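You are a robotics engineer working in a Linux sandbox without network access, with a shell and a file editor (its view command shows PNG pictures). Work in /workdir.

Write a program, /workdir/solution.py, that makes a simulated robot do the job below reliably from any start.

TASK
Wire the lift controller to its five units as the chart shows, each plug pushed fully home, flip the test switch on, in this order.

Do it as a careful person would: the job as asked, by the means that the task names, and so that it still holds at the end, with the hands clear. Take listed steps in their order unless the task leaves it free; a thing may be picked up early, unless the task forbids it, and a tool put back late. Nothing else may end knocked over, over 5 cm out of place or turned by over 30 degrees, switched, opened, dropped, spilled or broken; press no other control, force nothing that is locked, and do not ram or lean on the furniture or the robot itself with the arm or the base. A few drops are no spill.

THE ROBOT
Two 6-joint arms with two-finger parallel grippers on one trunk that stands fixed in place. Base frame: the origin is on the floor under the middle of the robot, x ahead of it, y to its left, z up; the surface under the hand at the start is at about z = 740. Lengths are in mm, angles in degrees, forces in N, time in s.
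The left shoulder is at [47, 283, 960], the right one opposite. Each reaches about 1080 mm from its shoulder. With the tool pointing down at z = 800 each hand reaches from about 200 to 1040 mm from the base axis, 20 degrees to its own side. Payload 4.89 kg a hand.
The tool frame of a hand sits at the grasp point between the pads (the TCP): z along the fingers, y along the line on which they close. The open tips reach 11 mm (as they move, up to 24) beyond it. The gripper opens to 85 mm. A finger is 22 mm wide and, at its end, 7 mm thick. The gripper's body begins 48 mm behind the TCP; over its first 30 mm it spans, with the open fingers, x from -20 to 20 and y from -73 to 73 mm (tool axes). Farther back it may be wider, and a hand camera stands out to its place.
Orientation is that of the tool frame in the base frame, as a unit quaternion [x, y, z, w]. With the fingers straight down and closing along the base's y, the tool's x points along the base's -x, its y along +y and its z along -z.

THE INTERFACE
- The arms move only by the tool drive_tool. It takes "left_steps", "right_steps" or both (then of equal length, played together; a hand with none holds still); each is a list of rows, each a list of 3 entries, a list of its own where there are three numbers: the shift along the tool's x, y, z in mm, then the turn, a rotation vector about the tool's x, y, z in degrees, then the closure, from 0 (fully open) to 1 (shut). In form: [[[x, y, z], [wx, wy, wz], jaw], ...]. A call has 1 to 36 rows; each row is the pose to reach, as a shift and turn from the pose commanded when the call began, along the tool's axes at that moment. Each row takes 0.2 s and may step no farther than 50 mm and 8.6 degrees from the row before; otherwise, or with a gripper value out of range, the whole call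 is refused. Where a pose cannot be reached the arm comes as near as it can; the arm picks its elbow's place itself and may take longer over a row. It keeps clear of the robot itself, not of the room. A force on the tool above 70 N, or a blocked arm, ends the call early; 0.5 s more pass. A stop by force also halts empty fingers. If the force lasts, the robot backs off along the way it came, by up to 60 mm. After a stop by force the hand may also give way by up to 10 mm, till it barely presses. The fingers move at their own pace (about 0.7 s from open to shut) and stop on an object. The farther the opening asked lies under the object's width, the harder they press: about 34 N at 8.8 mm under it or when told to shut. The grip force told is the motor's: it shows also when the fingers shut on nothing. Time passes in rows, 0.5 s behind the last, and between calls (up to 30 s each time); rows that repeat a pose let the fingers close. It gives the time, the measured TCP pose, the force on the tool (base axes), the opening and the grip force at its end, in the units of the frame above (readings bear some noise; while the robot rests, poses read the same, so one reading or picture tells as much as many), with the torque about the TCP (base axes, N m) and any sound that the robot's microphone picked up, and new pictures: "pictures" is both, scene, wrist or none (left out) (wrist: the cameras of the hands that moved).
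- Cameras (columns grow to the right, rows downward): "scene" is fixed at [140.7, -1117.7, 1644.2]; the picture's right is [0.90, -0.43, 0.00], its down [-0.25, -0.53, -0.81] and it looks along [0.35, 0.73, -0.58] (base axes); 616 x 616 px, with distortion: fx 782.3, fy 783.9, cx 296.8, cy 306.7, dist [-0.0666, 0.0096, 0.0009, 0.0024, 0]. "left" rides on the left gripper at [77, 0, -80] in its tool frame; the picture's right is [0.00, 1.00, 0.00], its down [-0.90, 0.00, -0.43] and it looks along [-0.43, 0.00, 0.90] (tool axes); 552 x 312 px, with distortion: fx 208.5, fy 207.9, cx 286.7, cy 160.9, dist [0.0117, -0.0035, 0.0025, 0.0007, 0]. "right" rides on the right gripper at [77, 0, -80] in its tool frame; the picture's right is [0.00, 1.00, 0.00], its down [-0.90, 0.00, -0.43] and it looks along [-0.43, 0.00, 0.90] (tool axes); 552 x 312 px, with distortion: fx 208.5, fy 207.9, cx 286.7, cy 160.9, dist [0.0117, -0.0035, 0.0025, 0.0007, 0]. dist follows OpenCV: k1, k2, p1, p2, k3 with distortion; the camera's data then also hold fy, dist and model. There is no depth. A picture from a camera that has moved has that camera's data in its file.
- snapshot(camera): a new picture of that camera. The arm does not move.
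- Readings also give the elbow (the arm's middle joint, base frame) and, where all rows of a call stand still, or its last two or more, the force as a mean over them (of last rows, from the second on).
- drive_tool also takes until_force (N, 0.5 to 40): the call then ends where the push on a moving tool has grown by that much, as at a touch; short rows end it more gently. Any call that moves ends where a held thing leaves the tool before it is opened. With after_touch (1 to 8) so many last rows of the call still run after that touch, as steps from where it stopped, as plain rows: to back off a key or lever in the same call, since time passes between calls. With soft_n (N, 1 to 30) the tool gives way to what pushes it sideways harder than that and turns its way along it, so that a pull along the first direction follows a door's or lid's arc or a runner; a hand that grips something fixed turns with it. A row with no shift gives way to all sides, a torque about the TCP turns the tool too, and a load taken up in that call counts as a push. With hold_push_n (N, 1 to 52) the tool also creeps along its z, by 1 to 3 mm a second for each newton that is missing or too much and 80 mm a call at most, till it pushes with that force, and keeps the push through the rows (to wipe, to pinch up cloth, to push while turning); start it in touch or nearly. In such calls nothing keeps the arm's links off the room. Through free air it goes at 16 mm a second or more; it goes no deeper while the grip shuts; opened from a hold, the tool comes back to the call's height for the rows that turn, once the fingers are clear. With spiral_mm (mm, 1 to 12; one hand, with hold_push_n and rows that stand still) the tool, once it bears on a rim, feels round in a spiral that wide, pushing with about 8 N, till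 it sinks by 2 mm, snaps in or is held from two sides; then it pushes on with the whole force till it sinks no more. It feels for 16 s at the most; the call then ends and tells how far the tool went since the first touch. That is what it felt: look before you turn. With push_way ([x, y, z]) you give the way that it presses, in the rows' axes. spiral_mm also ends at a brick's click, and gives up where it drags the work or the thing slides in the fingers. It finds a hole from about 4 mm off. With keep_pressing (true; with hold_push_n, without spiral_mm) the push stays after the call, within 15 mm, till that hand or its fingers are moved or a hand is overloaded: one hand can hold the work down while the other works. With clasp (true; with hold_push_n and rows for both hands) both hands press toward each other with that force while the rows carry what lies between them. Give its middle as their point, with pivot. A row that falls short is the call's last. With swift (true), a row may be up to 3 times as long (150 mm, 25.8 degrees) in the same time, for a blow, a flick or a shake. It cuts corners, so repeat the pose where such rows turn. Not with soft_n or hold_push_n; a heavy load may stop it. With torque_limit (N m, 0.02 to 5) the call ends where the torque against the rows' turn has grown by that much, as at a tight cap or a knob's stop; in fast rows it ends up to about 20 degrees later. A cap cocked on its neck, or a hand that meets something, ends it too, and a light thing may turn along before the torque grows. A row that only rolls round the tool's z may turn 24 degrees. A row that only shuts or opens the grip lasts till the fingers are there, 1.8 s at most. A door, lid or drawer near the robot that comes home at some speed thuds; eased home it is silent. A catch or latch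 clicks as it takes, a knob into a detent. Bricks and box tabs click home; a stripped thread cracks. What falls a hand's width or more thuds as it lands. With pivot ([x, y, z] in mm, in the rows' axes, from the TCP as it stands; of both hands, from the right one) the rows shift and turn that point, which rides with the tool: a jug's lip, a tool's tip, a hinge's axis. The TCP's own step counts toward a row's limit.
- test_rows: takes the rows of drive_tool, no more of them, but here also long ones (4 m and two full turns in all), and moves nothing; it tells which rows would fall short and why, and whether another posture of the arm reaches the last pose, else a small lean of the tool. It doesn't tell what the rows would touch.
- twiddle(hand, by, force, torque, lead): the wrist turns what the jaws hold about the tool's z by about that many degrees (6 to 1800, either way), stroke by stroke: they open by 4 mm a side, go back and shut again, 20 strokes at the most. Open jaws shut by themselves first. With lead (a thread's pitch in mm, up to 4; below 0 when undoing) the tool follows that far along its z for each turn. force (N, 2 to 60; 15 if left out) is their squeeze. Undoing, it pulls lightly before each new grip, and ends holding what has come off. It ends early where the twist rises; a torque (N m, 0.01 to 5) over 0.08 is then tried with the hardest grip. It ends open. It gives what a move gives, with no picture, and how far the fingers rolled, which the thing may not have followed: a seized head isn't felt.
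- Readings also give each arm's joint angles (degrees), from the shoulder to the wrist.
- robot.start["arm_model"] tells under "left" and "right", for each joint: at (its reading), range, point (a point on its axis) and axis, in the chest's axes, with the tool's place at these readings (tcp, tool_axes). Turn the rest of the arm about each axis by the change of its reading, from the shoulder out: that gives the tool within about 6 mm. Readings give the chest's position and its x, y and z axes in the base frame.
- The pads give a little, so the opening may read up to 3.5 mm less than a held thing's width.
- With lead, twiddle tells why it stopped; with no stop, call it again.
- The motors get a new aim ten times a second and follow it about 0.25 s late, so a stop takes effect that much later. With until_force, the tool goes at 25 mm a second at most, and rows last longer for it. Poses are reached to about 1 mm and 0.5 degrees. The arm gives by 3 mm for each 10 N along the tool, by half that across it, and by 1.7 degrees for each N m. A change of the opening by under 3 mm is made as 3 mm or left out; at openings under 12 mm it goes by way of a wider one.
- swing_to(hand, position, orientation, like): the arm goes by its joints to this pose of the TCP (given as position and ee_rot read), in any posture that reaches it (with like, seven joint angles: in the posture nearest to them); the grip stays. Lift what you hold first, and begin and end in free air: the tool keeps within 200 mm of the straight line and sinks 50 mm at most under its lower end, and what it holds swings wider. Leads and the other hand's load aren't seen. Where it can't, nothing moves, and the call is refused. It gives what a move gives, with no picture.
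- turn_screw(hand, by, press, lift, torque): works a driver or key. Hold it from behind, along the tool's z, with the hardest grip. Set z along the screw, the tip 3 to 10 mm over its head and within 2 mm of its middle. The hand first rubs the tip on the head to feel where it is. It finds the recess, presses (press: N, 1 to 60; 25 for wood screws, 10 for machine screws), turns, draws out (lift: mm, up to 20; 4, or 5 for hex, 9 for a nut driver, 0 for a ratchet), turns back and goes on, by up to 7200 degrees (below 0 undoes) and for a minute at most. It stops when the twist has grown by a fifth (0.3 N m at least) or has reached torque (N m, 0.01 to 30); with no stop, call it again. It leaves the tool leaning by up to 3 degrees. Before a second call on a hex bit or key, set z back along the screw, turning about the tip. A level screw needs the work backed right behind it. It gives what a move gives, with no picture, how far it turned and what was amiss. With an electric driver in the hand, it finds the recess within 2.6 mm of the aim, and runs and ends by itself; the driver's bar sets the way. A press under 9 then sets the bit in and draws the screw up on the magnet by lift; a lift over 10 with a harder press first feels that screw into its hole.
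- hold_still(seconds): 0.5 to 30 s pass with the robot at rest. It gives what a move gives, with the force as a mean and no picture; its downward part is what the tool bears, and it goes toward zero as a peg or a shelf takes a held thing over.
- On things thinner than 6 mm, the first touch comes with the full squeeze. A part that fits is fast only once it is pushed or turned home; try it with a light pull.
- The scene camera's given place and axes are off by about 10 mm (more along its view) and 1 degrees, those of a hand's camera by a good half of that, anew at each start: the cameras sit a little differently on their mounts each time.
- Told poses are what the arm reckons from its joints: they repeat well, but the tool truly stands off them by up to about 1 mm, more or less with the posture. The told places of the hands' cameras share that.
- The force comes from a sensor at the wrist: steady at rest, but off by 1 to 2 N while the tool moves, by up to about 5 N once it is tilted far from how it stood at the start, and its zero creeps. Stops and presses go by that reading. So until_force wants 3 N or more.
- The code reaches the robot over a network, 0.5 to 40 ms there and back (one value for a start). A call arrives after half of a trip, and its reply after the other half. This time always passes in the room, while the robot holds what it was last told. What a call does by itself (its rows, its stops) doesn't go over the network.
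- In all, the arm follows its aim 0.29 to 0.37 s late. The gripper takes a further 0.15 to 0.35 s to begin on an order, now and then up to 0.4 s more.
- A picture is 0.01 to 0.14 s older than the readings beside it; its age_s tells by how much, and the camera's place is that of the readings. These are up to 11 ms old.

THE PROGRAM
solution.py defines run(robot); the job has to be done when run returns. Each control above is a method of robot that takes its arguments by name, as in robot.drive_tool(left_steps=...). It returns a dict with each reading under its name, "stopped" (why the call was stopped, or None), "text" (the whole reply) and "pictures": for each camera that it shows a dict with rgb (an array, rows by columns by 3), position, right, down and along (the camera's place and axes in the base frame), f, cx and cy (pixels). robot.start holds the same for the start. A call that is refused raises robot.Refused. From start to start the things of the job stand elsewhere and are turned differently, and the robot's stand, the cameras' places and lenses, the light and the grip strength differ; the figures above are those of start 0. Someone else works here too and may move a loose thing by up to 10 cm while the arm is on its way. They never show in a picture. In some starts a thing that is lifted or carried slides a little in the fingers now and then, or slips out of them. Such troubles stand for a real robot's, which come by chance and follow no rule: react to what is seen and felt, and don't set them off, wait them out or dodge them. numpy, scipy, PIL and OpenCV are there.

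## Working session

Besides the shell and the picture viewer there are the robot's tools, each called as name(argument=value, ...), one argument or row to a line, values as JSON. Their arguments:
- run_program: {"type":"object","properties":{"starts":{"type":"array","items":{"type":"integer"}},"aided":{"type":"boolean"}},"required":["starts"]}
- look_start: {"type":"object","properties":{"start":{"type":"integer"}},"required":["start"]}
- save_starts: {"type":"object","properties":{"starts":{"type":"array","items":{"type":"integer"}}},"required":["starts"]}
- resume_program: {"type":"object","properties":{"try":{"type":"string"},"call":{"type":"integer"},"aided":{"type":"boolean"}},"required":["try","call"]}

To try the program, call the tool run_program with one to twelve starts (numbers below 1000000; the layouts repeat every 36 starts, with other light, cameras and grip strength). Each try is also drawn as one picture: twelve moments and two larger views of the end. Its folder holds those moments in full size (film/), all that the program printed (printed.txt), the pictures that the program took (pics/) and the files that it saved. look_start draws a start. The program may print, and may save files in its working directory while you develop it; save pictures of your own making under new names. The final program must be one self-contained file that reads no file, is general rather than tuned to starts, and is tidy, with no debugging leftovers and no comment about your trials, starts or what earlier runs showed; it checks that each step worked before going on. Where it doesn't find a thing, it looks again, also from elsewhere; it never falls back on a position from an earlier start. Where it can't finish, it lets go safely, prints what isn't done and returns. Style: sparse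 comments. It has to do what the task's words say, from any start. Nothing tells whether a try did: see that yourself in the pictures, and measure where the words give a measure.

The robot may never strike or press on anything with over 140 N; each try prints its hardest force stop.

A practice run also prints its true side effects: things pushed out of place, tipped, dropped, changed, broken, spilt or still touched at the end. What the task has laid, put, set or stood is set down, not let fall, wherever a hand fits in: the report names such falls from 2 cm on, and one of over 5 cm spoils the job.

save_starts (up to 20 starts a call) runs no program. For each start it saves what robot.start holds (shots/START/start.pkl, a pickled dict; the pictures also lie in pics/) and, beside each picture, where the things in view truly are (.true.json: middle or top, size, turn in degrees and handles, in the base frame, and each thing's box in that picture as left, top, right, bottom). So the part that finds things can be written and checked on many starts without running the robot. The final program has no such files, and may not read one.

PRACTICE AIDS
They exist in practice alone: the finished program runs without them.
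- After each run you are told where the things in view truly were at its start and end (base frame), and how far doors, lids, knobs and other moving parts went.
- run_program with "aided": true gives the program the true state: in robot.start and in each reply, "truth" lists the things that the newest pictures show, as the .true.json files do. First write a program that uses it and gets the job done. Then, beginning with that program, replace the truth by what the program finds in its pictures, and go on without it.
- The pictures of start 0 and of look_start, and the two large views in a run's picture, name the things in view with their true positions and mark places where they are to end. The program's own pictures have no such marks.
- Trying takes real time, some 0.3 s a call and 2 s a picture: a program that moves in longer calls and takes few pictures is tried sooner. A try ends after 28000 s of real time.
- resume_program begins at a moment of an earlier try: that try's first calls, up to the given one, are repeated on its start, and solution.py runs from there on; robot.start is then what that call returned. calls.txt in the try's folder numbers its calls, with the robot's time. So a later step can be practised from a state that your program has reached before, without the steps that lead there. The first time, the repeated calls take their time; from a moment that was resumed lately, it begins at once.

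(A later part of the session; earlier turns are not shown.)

View /workdir/tmp/a.png

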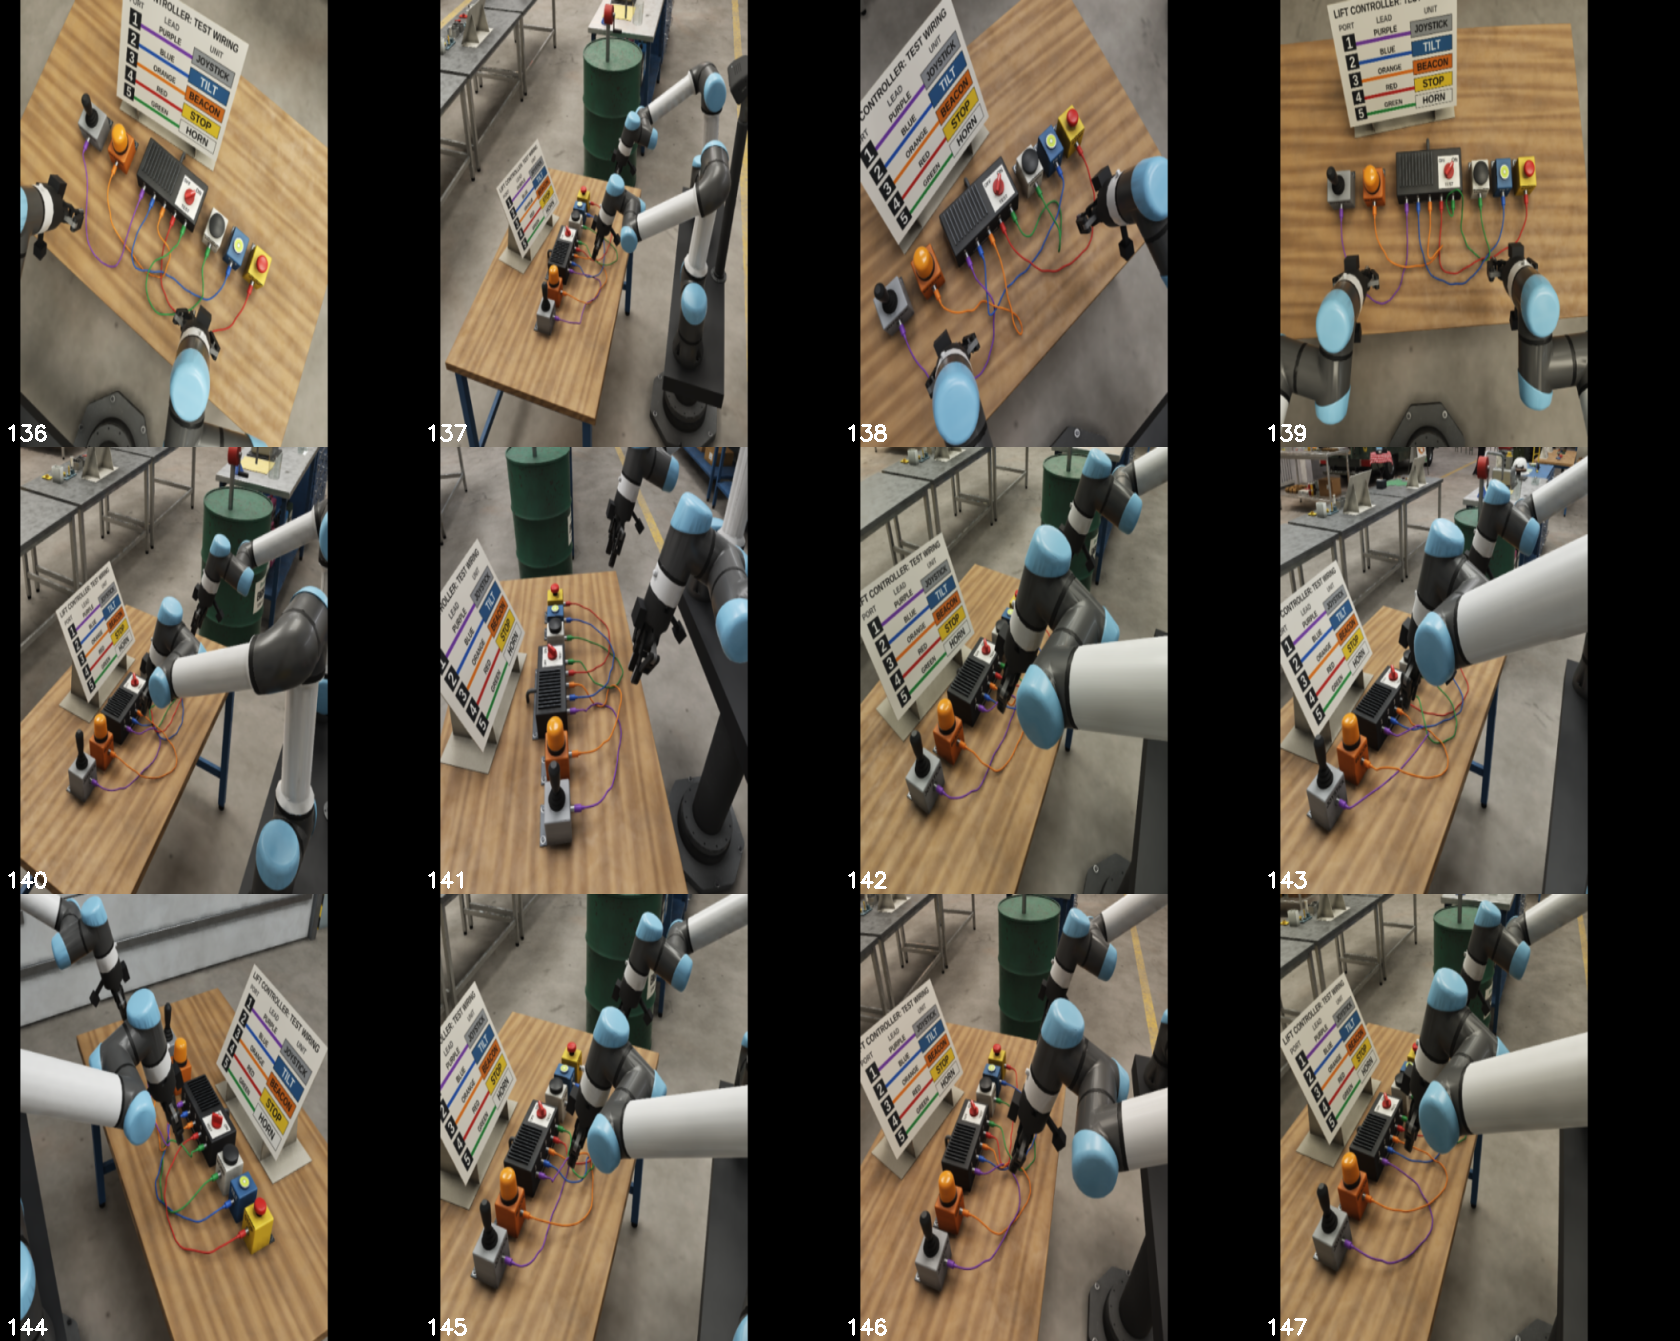

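run_program(
  starts=[148,149,150,151,152,153,154,155,156,157,158,159],
)

```text
start 148: the program ran to its end; ended at 720 s after 364 calls; force stops 0; side effects: none; picture: runs/033_start148/film.png
truly, at the start (base frame, mm): red lead middle [571.0, -142.0, 744.0]; red plug middle [651.0, 132.0, 748.0], turned -42.0 degrees; red plug middle [583.0, -432.0, 748.0], turned 27.0 degrees; blue lead middle [516.0, -21.0, 743.0]; blue plug middle [500.0, 272.0, 747.0], turned -174.0 degrees; blue plug middle [533.0, -314.0, 747.0], turned 3.0 degrees; green lead middle [591.0, -44.0, 743.0]; green plug middle [586.0, 250.0, 747.0], turned -178.0 degrees; green plug middle [584.0, -338.0, 747.0], turned -1.0 degrees; orange lead middle [716.0, -67.0, 743.0]; orange plug middle [697.0, -360.0, 747.0], turned 18.0 degrees; orange plug middle [734.0, 227.0, 747.0], turned -1.0 degrees; purple lead middle [639.0, 36.0, 743.0]; purple plug middle [728.0, -240.0, 748.0], turned -145.0 degrees; purple plug middle [612.0, 327.0, 748.0], turned 5.0 degrees; test switch middle [815.0, -75.0, 833.0], turned to 0.0 degrees (shut 0.0, open 90.0)
truly, at the end (base frame, mm): red lead middle [660.0, -155.0, 762.0]; red plug middle [749.0, -45.0, 785.0], turned -84.0 degrees; red plug middle [748.0, -375.0, 785.0], turned -95.0 degrees; blue lead middle [644.0, -97.0, 764.0]; blue plug middle [749.0, 45.0, 785.0], turned -90.0 degrees; blue plug middle [749.0, -285.0, 785.0], turned -132.0 degrees; green lead middle [601.0, -139.0, 757.0]; green plug middle [748.0, -90.0, 784.0], turned -76.0 degrees; green plug middle [749.0, -195.0, 785.0], turned 114.0 degrees; orange lead middle [648.0, 49.0, 761.0]; orange plug middle [749.0, 0.0, 785.0], turned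 90.0 degrees; orange plug middle [749.0, 215.0, 785.0], turned 112.0 degrees; purple lead middle [643.0, 161.0, 758.0]; purple plug middle [749.0, 89.0, 785.0], turned -89.0 degrees; purple plug middle [749.0, 345.0, 785.0], turned -59.0 degrees; test switch middle [815.0, -76.0, 833.0], turned to 90.0 degrees (shut 0.0, open 90.0)
truly, parts that move: test switch turns from 0 (shut) to 90 (open) degrees: 0 at the start, 0 to 90 on the way, 90 at the end
All five leads are in and the test switch is on.

start 149: the program ran to its end; ended at 709 s after 367 calls; force stops 0; side effects: none; picture: runs/033_start149/film.png
truly, at the start (base frame, mm): red lead middle [512.0, -6.0, 743.0]; red plug middle [518.0, 288.0, 747.0], turned 5.0 degrees; red plug middle [505.0, -300.0, 747.0], turned 1.0 degrees; blue lead middle [563.0, -184.0, 743.0]; blue plug middle [558.0, 110.0, 747.0], turned 8.0 degrees; blue plug middle [567.0, -478.0, 747.0], turned 3.0 degrees; green lead middle [602.0, -62.0, 743.0]; green plug middle [610.0, 231.0, 747.0], turned -176.0 degrees; green plug middle [599.0, -356.0, 747.0], turned -1.0 degrees; orange lead middle [689.0, 10.0, 744.0]; orange plug middle [623.0, -273.0, 747.0], turned -30.0 degrees; orange plug middle [720.0, 302.0, 747.0], turned 169.0 degrees; purple lead middle [632.0, -48.0, 744.0]; purple plug middle [671.0, -334.0, 747.0], turned 169.0 degrees; purple plug middle [566.0, 235.0, 747.0], turned 1.0 degrees; test switch middle [815.0, -125.0, 833.0], turned to 0.0 degrees (shut 0.0, open 90.0)
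truly, at the end (base frame, mm): red lead middle [620.0, -272.0, 756.0]; red plug middle [749.0, -95.0, 785.0], turned -38.0 degrees; red plug middle [748.0, -425.0, 785.0], turned 103.0 degrees; blue lead middle [621.0, -179.0, 759.0]; blue plug middle [749.0, -5.0, 785.0], turned -88.0 degrees; blue plug middle [749.0, -335.0, 785.0], turned 109.0 degrees; green lead middle [619.0, -139.0, 761.0]; green plug middle [749.0, -140.0, 785.0], turned -92.0 degrees; green plug middle [749.0, -245.0, 785.0], turned -94.0 degrees; orange lead middle [680.0, 23.0, 758.0]; orange plug middle [749.0, -50.0, 785.0], turned -91.0 degrees; orange plug middle [749.0, 165.0, 785.0], turned 88.0 degrees; purple lead middle [645.0, 98.0, 767.0]; purple plug middle [749.0, 39.0, 785.0], turned -90.0 degrees; purple plug middle [748.0, 294.0, 785.0], turned -90.0 degrees; test switch middle [815.0, -126.0, 833.0], turned to 90.0 degrees (shut 0.0, open 90.0)
truly, parts that move: test switch turns from 0 (shut) to 90 (open) degrees: 0 at the start, 0 to 90 on the way, 90 at the end
All five leads are in and the test switch is on.

start 150: the program ran to its end; ended at 784 s after 379 calls; force stops 0; side effects: none; picture: runs/033_start150/film.png
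truly, at the start (base frame, mm): red lead middle [608.0, -183.0, 743.0]; red plug middle [566.0, 106.0, 747.0], turned 0.0 degrees; red plug middle [652.0, -473.0, 747.0], turned 176.0 degrees; blue lead middle [602.0, 14.0, 744.0]; blue plug middle [603.0, 304.0, 747.0], turned 3.0 degrees; blue plug middle [508.0, -253.0, 747.0], turned 139.0 degrees; green lead middle [706.0, -117.0, 743.0]; green plug middle [635.0, 165.0, 747.0], turned 3.0 degrees; green plug middle [779.0, -401.0, 747.0], turned -168.0 degrees; orange lead middle [724.0, 84.0, 744.0]; orange plug middle [661.0, -201.0, 747.0], turned 170.0 degrees; orange plug middle [791.0, 368.0, 747.0], turned -11.0 degrees; purple lead middle [716.0, 56.0, 745.0]; purple plug middle [716.0, -238.0, 747.0], turned 176.0 degrees; purple plug middle [709.0, 350.0, 747.0], turned -4.0 degrees; test switch middle [865.0, -125.0, 833.0], turned to 0.0 degrees (shut 0.0, open 90.0)
truly, at the end (base frame, mm): red lead middle [692.0, -214.0, 760.0]; red plug middle [799.0, -95.0, 785.0], turned -80.0 degrees; red plug middle [799.0, -425.0, 785.0], turned -92.0 degrees; blue lead middle [671.0, -153.0, 757.0]; blue plug middle [799.0, -5.0, 785.0], turned -89.0 degrees; blue plug middle [799.0, -335.0, 785.0], turned -96.0 degrees; green lead middle [702.0, -137.0, 769.0]; green plug middle [799.0, -140.0, 785.0], turned -57.0 degrees; green plug middle [799.0, -245.0, 784.0], turned 91.0 degrees; orange lead middle [680.0, 9.0, 761.0]; orange plug middle [799.0, -50.0, 785.0], turned -96.0 degrees; orange plug middle [799.0, 165.0, 785.0], turned -89.0 degrees; purple lead middle [711.0, 90.0, 766.0]; purple plug middle [799.0, 40.0, 785.0], turned -86.0 degrees; purple plug middle [799.0, 295.0, 785.0],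 turned 92.0 degrees; test switch middle [865.0, -125.0, 833.0], turned to 90.0 degrees (shut 0.0, open 90.0)
truly, parts that move: test switch turns from 0 (shut) to 90 (open) degrees: 0 at the start, 0 to 90 on the way, 90 at the end
All five leads are in and the test switch is on.

start 151: the program ran to its end; ended at 726 s after 377 calls; force stops 0; side effects: none; picture: runs/033_start151/film.png
truly, at the start (base frame, mm): red lead middle [551.0, -95.0, 744.0]; red plug middle [553.0, 175.0, 747.0], turned -156.0 degrees; red plug middle [524.0, -369.0, 747.0], turned 16.0 degrees; blue lead middle [541.0, 8.0, 746.0]; blue plug middle [514.0, 300.0, 747.0], turned 3.0 degrees; blue plug middle [565.0, -284.0, 747.0], turned -179.0 degrees; green lead middle [601.0, -14.0, 743.0]; green plug middle [606.0, 279.0, 747.0], turned 19.0 degrees; green plug middle [594.0, -308.0, 747.0], turned 147.0 degrees; orange lead middle [639.0, -39.0, 743.0]; orange plug middle [626.0, -333.0, 747.0], turned 79.0 degrees; orange plug middle [651.0, 254.0, 747.0], turned 0.0 degrees; purple lead middle [691.0, 11.0, 743.0]; purple plug middle [668.0, -282.0, 747.0], turned 77.0 degrees; purple plug middle [712.0, 303.0, 747.0], turned -2.0 degrees; test switch middle [815.0, -75.0, 833.0], turned to 0.0 degrees (shut 0.0, open 90.0)
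truly, at the end (base frame, mm): red lead middle [630.0, -188.0, 757.0]; red plug middle [748.0, -45.0, 786.0], turned -93.0 degrees; red plug middle [748.0, -375.0, 785.0], turned 94.0 degrees; blue lead middle [641.0, -81.0, 762.0]; blue plug middle [749.0, 45.0, 785.0], turned -90.0 degrees; blue plug middle [748.0, -285.0, 785.0], turned -91.0 degrees; green lead middle [656.0, -57.0, 765.0]; green plug middle [749.0, -90.0, 785.0], turned -90.0 degrees; green plug middle [749.0, -195.0, 785.0], turned -93.0 degrees; orange lead middle [634.0, 49.0, 757.0]; orange plug middle [749.0, 0.0, 785.0], turned -90.0 degrees; orange plug middle [749.0, 215.0, 785.0], turned 1.0 degrees; purple lead middle [612.0, 186.0, 759.0]; purple plug middle [749.0, 90.0, 785.0], turned -91.0 degrees; purple plug middle [748.0, 344.0, 784.0], turned -47.0 degrees; test switch middle [815.0, -76.0, 833.0], turned to 90.0 degrees (shut 0.0, open 90.0)
truly, parts that move: test switch turns from 0 (shut) to 90 (open) degrees: 0 at the start, 0 to 90 on the way, 90 at the end
All five leads are in and the test switch is on.

start 152: the program ran to its end; ended at 698 s after 346 calls; force stops 0; side effects: none; picture: runs/033_start152/film.png
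truly, at the start (base frame, mm): red lead middle [532.0, 28.0, 744.0]; red plug middle [557.0, 305.0, 747.0], turned 18.0 degrees; red plug middle [518.0, -251.0, 748.0], turned -163.0 degrees; blue lead middle [537.0, -108.0, 745.0]; blue plug middle [689.0, 131.0, 751.0], turned -142.0 degrees; blue plug middle [484.0, -391.0, 747.0], turned 0.0 degrees; green lead middle [631.0, -168.0, 743.0]; green plug middle [622.0, 126.0, 747.0], turned 175.0 degrees; green plug middle [640.0, -462.0, 747.0], turned 176.0 degrees; orange lead middle [591.0, 49.0, 743.0]; orange plug middle [569.0, -244.0, 747.0], turned 20.0 degrees; orange plug middle [610.0, 342.0, 747.0], turned -1.0 degrees; purple lead middle [668.0, -16.0, 743.0]; purple plug middle [659.0, -308.0, 747.0], turned 180.0 degrees; purple plug middle [694.0, 275.0, 747.0], turned -3.0 degrees; test switch middle [815.0, -75.0, 833.0], turned to 0.0 degrees (shut 0.0, open 90.0)
truly, at the end (base frame, mm): red lead middle [619.0, -212.0, 756.0]; red plug middle [749.0, -45.0, 785.0], turned -89.0 degrees; red plug middle [749.0, -375.0, 785.0], turned 168.0 degrees; blue lead middle [619.0, -121.0, 759.0]; blue plug middle [749.0, 45.0, 785.0], turned 84.0 degrees; blue plug middle [749.0, -285.0, 785.0], turned 95.0 degrees; green lead middle [612.0, -156.0, 761.0]; green plug middle [749.0, -90.0, 785.0], turned -91.0 degrees; green plug middle [749.0, -195.0, 785.0], turned -92.0 degrees; orange lead middle [602.0, 104.0, 759.0]; orange plug middle [749.0, 0.0, 785.0], turned -91.0 degrees; orange plug middle [749.0, 215.0, 785.0], turned -87.0 degrees; purple lead middle [631.0, 179.0, 758.0]; purple plug middle [749.0, 90.0, 785.0], turned -90.0 degrees; purple plug middle [749.0, 345.0, 785.0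], turned -73.0 degrees; test switch middle [815.0, -76.0, 833.0], turned to 90.0 degrees (shut 0.0, open 90.0)
truly, parts that move: test switch turns from 0 (shut) to 90 (open) degrees: 0 at the start, 0 to 90 on the way, 90 at the end
All five leads are in and the test switch is on.

start 153: the program ran to its end; ended at 806 s after 396 calls; force stops 0; side effects: none; picture: runs/033_start153/film.png
truly, at the start (base frame, mm): red lead middle [531.0, 47.0, 743.0]; red plug middle [529.0, 340.0, 747.0], turned 6.0 degrees; red plug middle [532.0, -247.0, 747.0], turned 3.0 degrees; blue lead middle [553.0, -55.0, 743.0]; blue plug middle [543.0, 239.0, 747.0], turned 7.0 degrees; blue plug middle [561.0, -349.0, 747.0], turned 5.0 degrees; green lead middle [590.0, -17.0, 747.0]; green plug middle [610.0, 271.0, 747.0], turned -12.0 degrees; green plug middle [636.0, -303.0, 747.0], turned -169.0 degrees; orange lead middle [640.0, 97.0, 743.0]; orange plug middle [659.0, -193.0, 747.0], turned -165.0 degrees; orange plug middle [663.0, 390.0, 747.0], turned -7.0 degrees; purple lead middle [603.0, 48.0, 746.0]; purple plug middle [615.0, -233.0, 747.0], turned 10.0 degrees; purple plug middle [685.0, 322.0, 747.0], turned 161.0 degrees; test switch middle [815.0, -75.0, 833.0], turned to 0.0 degrees (shut 0.0, open 90.0)
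truly, at the end (base frame, mm): red lead middle [647.0, -165.0, 761.0]; red plug middle [749.0, -45.0, 785.0], turned -87.0 degrees; red plug middle [748.0, -375.0, 785.0], turned 102.0 degrees; blue lead middle [618.0, -119.0, 756.0]; blue plug middle [749.0, 45.0, 785.0], turned 62.0 degrees; blue plug middle [749.0, -285.0, 785.0], turned 97.0 degrees; green lead middle [676.0, -41.0, 772.0]; green plug middle [749.0, -90.0, 785.0], turned -90.0 degrees; green plug middle [749.0, -195.0, 785.0], turned -91.0 degrees; orange lead middle [607.0, 96.0, 757.0]; orange plug middle [749.0, 0.0, 785.0], turned -88.0 degrees; orange plug middle [749.0, 215.0, 785.0], turned 9.0 degrees; purple lead middle [658.0, 145.0, 764.0]; purple plug middle [749.0, 89.0, 785.0], turned -88.0 degrees; purple plug middle [749.0, 345.0, 785.0], turned -87.0 degrees; test switch middle [815.0, -76.0, 833.0], turned to 90.0 degrees (shut 0.0, open 90.0)
truly, parts that move: test switch turns from 0 (shut) to 90 (open) degrees: 0 at the start, 0 to 90 on the way, 90 at the end
All five leads are in and the test switch is on.

start 154: the program ran to its end; ended at 741 s after 366 calls; force stops 0; side effects: none; picture: runs/033_start154/film.png
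truly, at the start (base frame, mm): red lead middle [492.0, -44.0, 743.0]; red plug middle [501.0, 250.0, 747.0], turned 4.0 degrees; red plug middle [483.0, -337.0, 747.0], turned 1.0 degrees; blue lead middle [578.0, 17.0, 743.0]; blue plug middle [585.0, 310.0, 747.0], turned -5.0 degrees; blue plug middle [570.0, -277.0, 747.0], turned 178.0 degrees; green lead middle [659.0, -62.0, 744.0]; green plug middle [589.0, 222.0, 747.0], turned 9.0 degrees; green plug middle [716.0, -349.0, 747.0], turned -177.0 degrees; orange lead middle [623.0, 24.0, 743.0]; orange plug middle [635.0, -269.0, 747.0], turned 9.0 degrees; orange plug middle [622.0, 318.0, 747.0], turned 10.0 degrees; purple lead middle [707.0, 148.0, 743.0]; purple plug middle [706.0, -146.0, 747.0], turned 82.0 degrees; purple plug middle [707.0, 441.0, 747.0], turned 2.0 degrees; test switch middle [815.0, -75.0, 833.0], turned to 0.0 degrees (shut 0.0, open 90.0)
truly, at the end (base frame, mm): red lead middle [617.0, -215.0, 760.0]; red plug middle [749.0, -45.0, 785.0], turned -89.0 degrees; red plug middle [749.0, -375.0, 785.0], turned 109.0 degrees; blue lead middle [619.0, -111.0, 758.0]; blue plug middle [748.0, 45.0, 784.0], turned -75.0 degrees; blue plug middle [749.0, -285.0, 785.0], turned 142.0 degrees; green lead middle [607.0, -107.0, 760.0]; green plug middle [749.0, -90.0, 785.0], turned 98.0 degrees; green plug middle [749.0, -195.0, 785.0], turned 92.0 degrees; orange lead middle [617.0, 78.0, 761.0]; orange plug middle [749.0, 0.0, 785.0], turned -97.0 degrees; orange plug middle [749.0, 215.0, 785.0], turned -39.0 degrees; purple lead middle [637.0, 166.0, 757.0]; purple plug middle [749.0, 90.0, 785.0], turned -89.0 degrees; purple plug middle [749.0, 345.0, 785.0], turned -80.0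 degrees; test switch middle [815.0, -76.0, 833.0], turned to 90.0 degrees (shut 0.0, open 90.0)
truly, parts that move: test switch turns from 0 (shut) to 90 (open) degrees: 0 at the start, 0 to 90 on the way, 90 at the end
All five leads are in and the test switch is on.

start 155: the program ran to its end; ended at 925 s after 457 calls; force stops 0; side effects: none; picture: runs/033_start155/film.png
truly, at the start (base frame, mm): red lead middle [657.0, 139.0, 743.0]; red plug middle [693.0, 429.0, 747.0], turned -6.0 degrees; red plug middle [620.0, -149.0, 747.0], turned 132.0 degrees; blue lead middle [608.0, 166.0, 744.0]; blue plug middle [655.0, 444.0, 747.0], turned 151.0 degrees; blue plug middle [661.0, -115.0, 747.0], turned 9.0 degrees; green lead middle [808.0, 11.0, 743.0]; green plug middle [813.0, 304.0, 747.0], turned 5.0 degrees; green plug middle [807.0, -282.0, 747.0], turned 177.0 degrees; orange lead middle [756.0, 223.0, 746.0]; orange plug middle [831.0, -54.0, 747.0], turned -180.0 degrees; orange plug middle [761.0, 499.0, 747.0], turned -30.0 degrees; purple lead middle [778.0, 128.0, 745.0]; purple plug middle [975.0, -41.0, 747.0], turned -91.0 degrees; purple plug middle [588.0, 330.0, 748.0], turned 58.0 degrees; test switch middle [915.0, 25.0, 833.0], turned to 0.0 degrees (shut 0.0, open 90.0)
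truly, at the end (base frame, mm): red lead middle [716.0, -112.0, 759.0]; red plug middle [849.0, 55.0, 785.0], turned -89.0 degrees; red plug middle [849.0, -275.0, 785.0], turned -123.0 degrees; blue lead middle [722.0, -7.0, 759.0]; blue plug middle [849.0, 145.0, 785.0], turned -88.0 degrees; blue plug middle [849.0, -185.0, 785.0], turned 111.0 degrees; green lead middle [768.0, 21.0, 765.0]; green plug middle [849.0, 10.0, 785.0], turned 89.0 degrees; green plug middle [849.0, -95.0, 785.0], turned 101.0 degrees; orange lead middle [750.0, 214.0, 776.0]; orange plug middle [848.0, 100.0, 785.0], turned -96.0 degrees; orange plug middle [849.0, 315.0, 785.0], turned -86.0 degrees; purple lead middle [720.0, 277.0, 759.0]; purple plug middle [848.0, 190.0, 786.0], turned -74.0 degrees; purple plug middle [849.0, 445.0, 785.0], turned -85.0 degrees; test switch middle [915.0, 25.0, 833.0], turned to 90.0 degrees (shut 0.0, open 90.0)
truly, parts that move: test switch turns from 0 (shut) to 90 (open) degrees: 0 at the start, 0 to 90 on the way, 90 at the end
All five leads are in and the test switch is on.

start 156: the program ran to its end; ended at 800 s after 401 calls; force stops 0; side effects: none; picture: runs/033_start156/film.png
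truly, at the start (base frame, mm): red lead middle [507.0, -55.0, 743.0]; red plug middle [510.0, 239.0, 747.0], turned 6.0 degrees; red plug middle [502.0, -349.0, 747.0], turned 2.0 degrees; blue lead middle [529.0, -219.0, 743.0]; blue plug middle [525.0, 75.0, 747.0], turned 9.0 degrees; blue plug middle [532.0, -512.0, 747.0], turned 3.0 degrees; green lead middle [604.0, -287.0, 743.0]; green plug middle [595.0, 7.0, 747.0], turned 161.0 degrees; green plug middle [612.0, -580.0, 747.0], turned 144.0 degrees; orange lead middle [623.0, -119.0, 745.0]; orange plug middle [627.0, -411.0, 747.0], turned -3.0 degrees; orange plug middle [646.0, 170.0, 747.0], turned 166.0 degrees; purple lead middle [686.0, 14.0, 743.0]; purple plug middle [666.0, -278.0, 747.0], turned -14.0 degrees; purple plug middle [685.0, 308.0, 747.0], turned 7.0 degrees; test switch middle [815.0, -175.0, 833.0], turned to 0.0 degrees (shut 0.0, open 90.0)
truly, at the end (base frame, mm): red lead middle [625.0, -280.0, 761.0]; red plug middle [749.0, -145.0, 785.0], turned -90.0 degrees; red plug middle [748.0, -475.0, 785.0], turned -94.0 degrees; blue lead middle [621.0, -224.0, 760.0]; blue plug middle [749.0, -55.0, 785.0], turned -86.0 degrees; blue plug middle [749.0, -385.0, 785.0], turned -107.0 degrees; green lead middle [625.0, -246.0, 766.0]; green plug middle [749.0, -190.0, 785.0], turned -92.0 degrees; green plug middle [749.0, -296.0, 785.0], turned -95.0 degrees; orange lead middle [614.0, -13.0, 759.0]; orange plug middle [749.0, -100.0, 785.0], turned 89.0 degrees; orange plug middle [749.0, 115.0, 785.0], turned 93.0 degrees; purple lead middle [611.0, 100.0, 760.0]; purple plug middle [749.0, -10.0, 785.0], turned -92.0 degrees; purple plug middle [749.0, 245.0, 785.0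], turned -61.0 degrees; test switch middle [815.0, -176.0, 833.0], turned to 90.0 degrees (shut 0.0, open 90.0)
truly, parts that move: test switch turns from 0 (shut) to 90 (open) degrees: 0 at the start, 0 to 90 on the way, 90 at the end
All five leads are in and the test switch is on.

start 157: the program ran to its end; ended at 758 s after 377 calls; force stops 0; side effects: none; picture: runs/033_start157/film.png
truly, at the start (base frame, mm): red lead middle [509.0, -23.0, 743.0]; red plug middle [511.0, 271.0, 747.0], turned 6.0 degrees; red plug middle [506.0, -317.0, 747.0], turned 2.0 degrees; blue lead middle [630.0, 34.0, 743.0]; blue plug middle [536.0, 310.0, 747.0], turned 21.0 degrees; blue plug middle [661.0, -254.0, 747.0], turned -5.0 degrees; green lead middle [556.0, 55.0, 745.0]; green plug middle [603.0, 336.0, 751.0], turned 157.0 degrees; green plug middle [579.0, -237.0, 747.0], turned 5.0 degrees; orange lead middle [615.0, 129.0, 744.0]; orange plug middle [638.0, -158.0, 747.0], turned 16.0 degrees; orange plug middle [589.0, 416.0, 747.0], turned -166.0 degrees; purple lead middle [701.0, 196.0, 743.0]; purple plug middle [696.0, -98.0, 747.0], turned 81.0 degrees; purple plug middle [705.0, 490.0, 747.0], turned 1.0 degrees; test switch middle [815.0, -25.0, 833.0], turned to 0.0 degrees (shut 0.0, open 90.0)
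truly, at the end (base frame, mm): red lead middle [617.0, -148.0, 759.0]; red plug middle [748.0, 4.0, 785.0], turned -90.0 degrees; red plug middle [748.0, -324.0, 785.0], turned 92.0 degrees; blue lead middle [618.0, -52.0, 765.0]; blue plug middle [749.0, 95.0, 785.0], turned -87.0 degrees; blue plug middle [748.0, -235.0, 785.0], turned 92.0 degrees; green lead middle [623.0, -39.0, 764.0]; green plug middle [749.0, -40.0, 785.0], turned 107.0 degrees; green plug middle [748.0, -145.0, 784.0], turned 79.0 degrees; orange lead middle [638.0, 93.0, 764.0]; orange plug middle [749.0, 50.0, 785.0], turned 90.0 degrees; orange plug middle [749.0, 264.0, 785.0], turned 84.0 degrees; purple lead middle [609.0, 254.0, 757.0]; purple plug middle [749.0, 140.0, 785.0], turned -92.0 degrees; purple plug middle [749.0, 395.0, 785.0], turned -83.0 degrees; test switch middle [815.0, -26.0, 833.0], turned to 90.0 degrees (shut 0.0, open 90.0)
truly, parts that move: test switch turns from 0 (shut) to 90 (open) degrees: 0 at the start, 0 to 90 on the way, 90 at the end
All five leads are in and the test switch is on.

start 158: the program ran to its end; ended at 695 s after 354 calls; force stops 0; side effects: none; picture: runs/033_start158/film.png
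truly, at the start (base frame, mm): red lead middle [490.0, -23.0, 743.0]; red plug middle [481.0, 271.0, 747.0], turned 8.0 degrees; red plug middle [497.0, -316.0, 747.0], turned 4.0 degrees; blue lead middle [599.0, -92.0, 743.0]; blue plug middle [541.0, 195.0, 747.0], turned 174.0 degrees; blue plug middle [655.0, -380.0, 747.0], turned 12.0 degrees; green lead middle [547.0, -15.0, 743.0]; green plug middle [524.0, 278.0, 747.0], turned 37.0 degrees; green plug middle [570.0, -308.0, 747.0], turned 42.0 degrees; orange lead middle [665.0, 124.0, 743.0]; orange plug middle [661.0, -167.0, 747.0], turned -12.0 degrees; orange plug middle [675.0, 416.0, 747.0], turned 179.0 degrees; purple lead middle [666.0, 4.0, 744.0]; purple plug middle [617.0, -282.0, 748.0], turned -11.0 degrees; purple plug middle [705.0, 291.0, 747.0], turned 177.0 degrees; test switch middle [815.0, -75.0, 833.0], turned to 0.0 degrees (shut 0.0, open 90.0)
truly, at the end (base frame, mm): red lead middle [659.0, -152.0, 771.0]; red plug middle [749.0, -45.0, 785.0], turned -89.0 degrees; red plug middle [748.0, -375.0, 785.0], turned 93.0 degrees; blue lead middle [619.0, -116.0, 757.0]; blue plug middle [749.0, 45.0, 785.0], turned -88.0 degrees; blue plug middle [749.0, -285.0, 785.0], turned 98.0 degrees; green lead middle [624.0, -86.0, 763.0]; green plug middle [749.0, -90.0, 785.0], turned -89.0 degrees; green plug middle [749.0, -195.0, 785.0], turned 94.0 degrees; orange lead middle [608.0, 96.0, 756.0]; orange plug middle [749.0, 0.0, 785.0], turned 93.0 degrees; orange plug middle [749.0, 215.0, 785.0], turned -87.0 degrees; purple lead middle [644.0, 155.0, 760.0]; purple plug middle [749.0, 89.0, 785.0], turned -99.0 degrees; purple plug middle [749.0, 344.0, 785.0], turned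 90.0 degrees; test switch middle [815.0, -76.0, 833.0], turned to 90.0 degrees (shut 0.0, open 90.0)
truly, parts that move: test switch turns from 0 (shut) to 90 (open) degrees: 0 at the start, 0 to 90 on the way, 90 at the end
All five leads are in and the test switch is on.

start 159: the program ran to its end; ended at 740 s after 382 calls; force stops 0; side effects: none; picture: runs/033_start159/film.png
truly, at the start (base frame, mm): red lead middle [624.0, -184.0, 744.0]; red plug middle [572.0, 89.0, 748.0], turned -153.0 degrees; red plug middle [607.0, -471.0, 748.0], turned 2.0 degrees; blue lead middle [582.0, -25.0, 743.0]; blue plug middle [572.0, 259.0, 748.0], turned -176.0 degrees; blue plug middle [660.0, -278.0, 750.0], turned 97.0 degrees; green lead middle [673.0, -122.0, 747.0]; green plug middle [530.0, -49.0, 748.0], turned -53.0 degrees; green plug middle [648.0, -379.0, 748.0], turned -11.0 degrees; orange lead middle [747.0, 77.0, 743.0]; orange plug middle [698.0, -211.0, 748.0], turned 175.0 degrees; orange plug middle [794.0, 366.0, 747.0], turned -7.0 degrees; purple lead middle [707.0, -30.0, 746.0]; purple plug middle [731.0, -304.0, 748.0], turned -25.0 degrees; purple plug middle [634.0, 247.0, 748.0], turned -174.0 degrees; test switch middle [865.0, -125.0, 833.0], turned to 0.0 degrees (shut 0.0, open 90.0)
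truly, at the end (base frame, mm): red lead middle [740.0, -239.0, 769.0]; red plug middle [799.0, -95.0, 785.0], turned 90.0 degrees; red plug middle [799.0, -425.0, 785.0], turned 92.0 degrees; blue lead middle [667.0, -173.0, 762.0]; blue plug middle [799.0, -5.0, 785.0], turned -89.0 degrees; blue plug middle [799.0, -335.0, 785.0], turned -94.0 degrees; green lead middle [718.0, -139.0, 768.0]; green plug middle [799.0, -140.0, 785.0], turned 87.0 degrees; green plug middle [798.0, -245.0, 784.0], turned 90.0 degrees; orange lead middle [683.0, 64.0, 767.0]; orange plug middle [799.0, -51.0, 785.0], turned 92.0 degrees; orange plug middle [799.0, 165.0, 785.0], turned -90.0 degrees; purple lead middle [732.0, 86.0, 772.0]; purple plug middle [799.0, 40.0, 785.0], turned 90.0 degrees; purple plug middle [799.0, 294.0, 785.0], turned -89.0 degrees; test switch middle [865.0, -126.0, 833.0], turned to 90.0 degrees (shut 0.0, open 90.0)
truly, parts that move: test switch turns from 0 (shut) to 90 (open) degrees: 0 at the start, 0 to 90 on the way, 90 at the end
All five leads are in and the test switch is on.
```

```bash
cd /workdir && cmp solution.py tmp/final_032.py && cmp solution.py runs/033_start159/solution.py && echo "solution.py is the tested file" && grep -cE "dbg\(|keep\(|DEV|open\(|truth" solution.py
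```

```text
solution.py is the tested file
0
```

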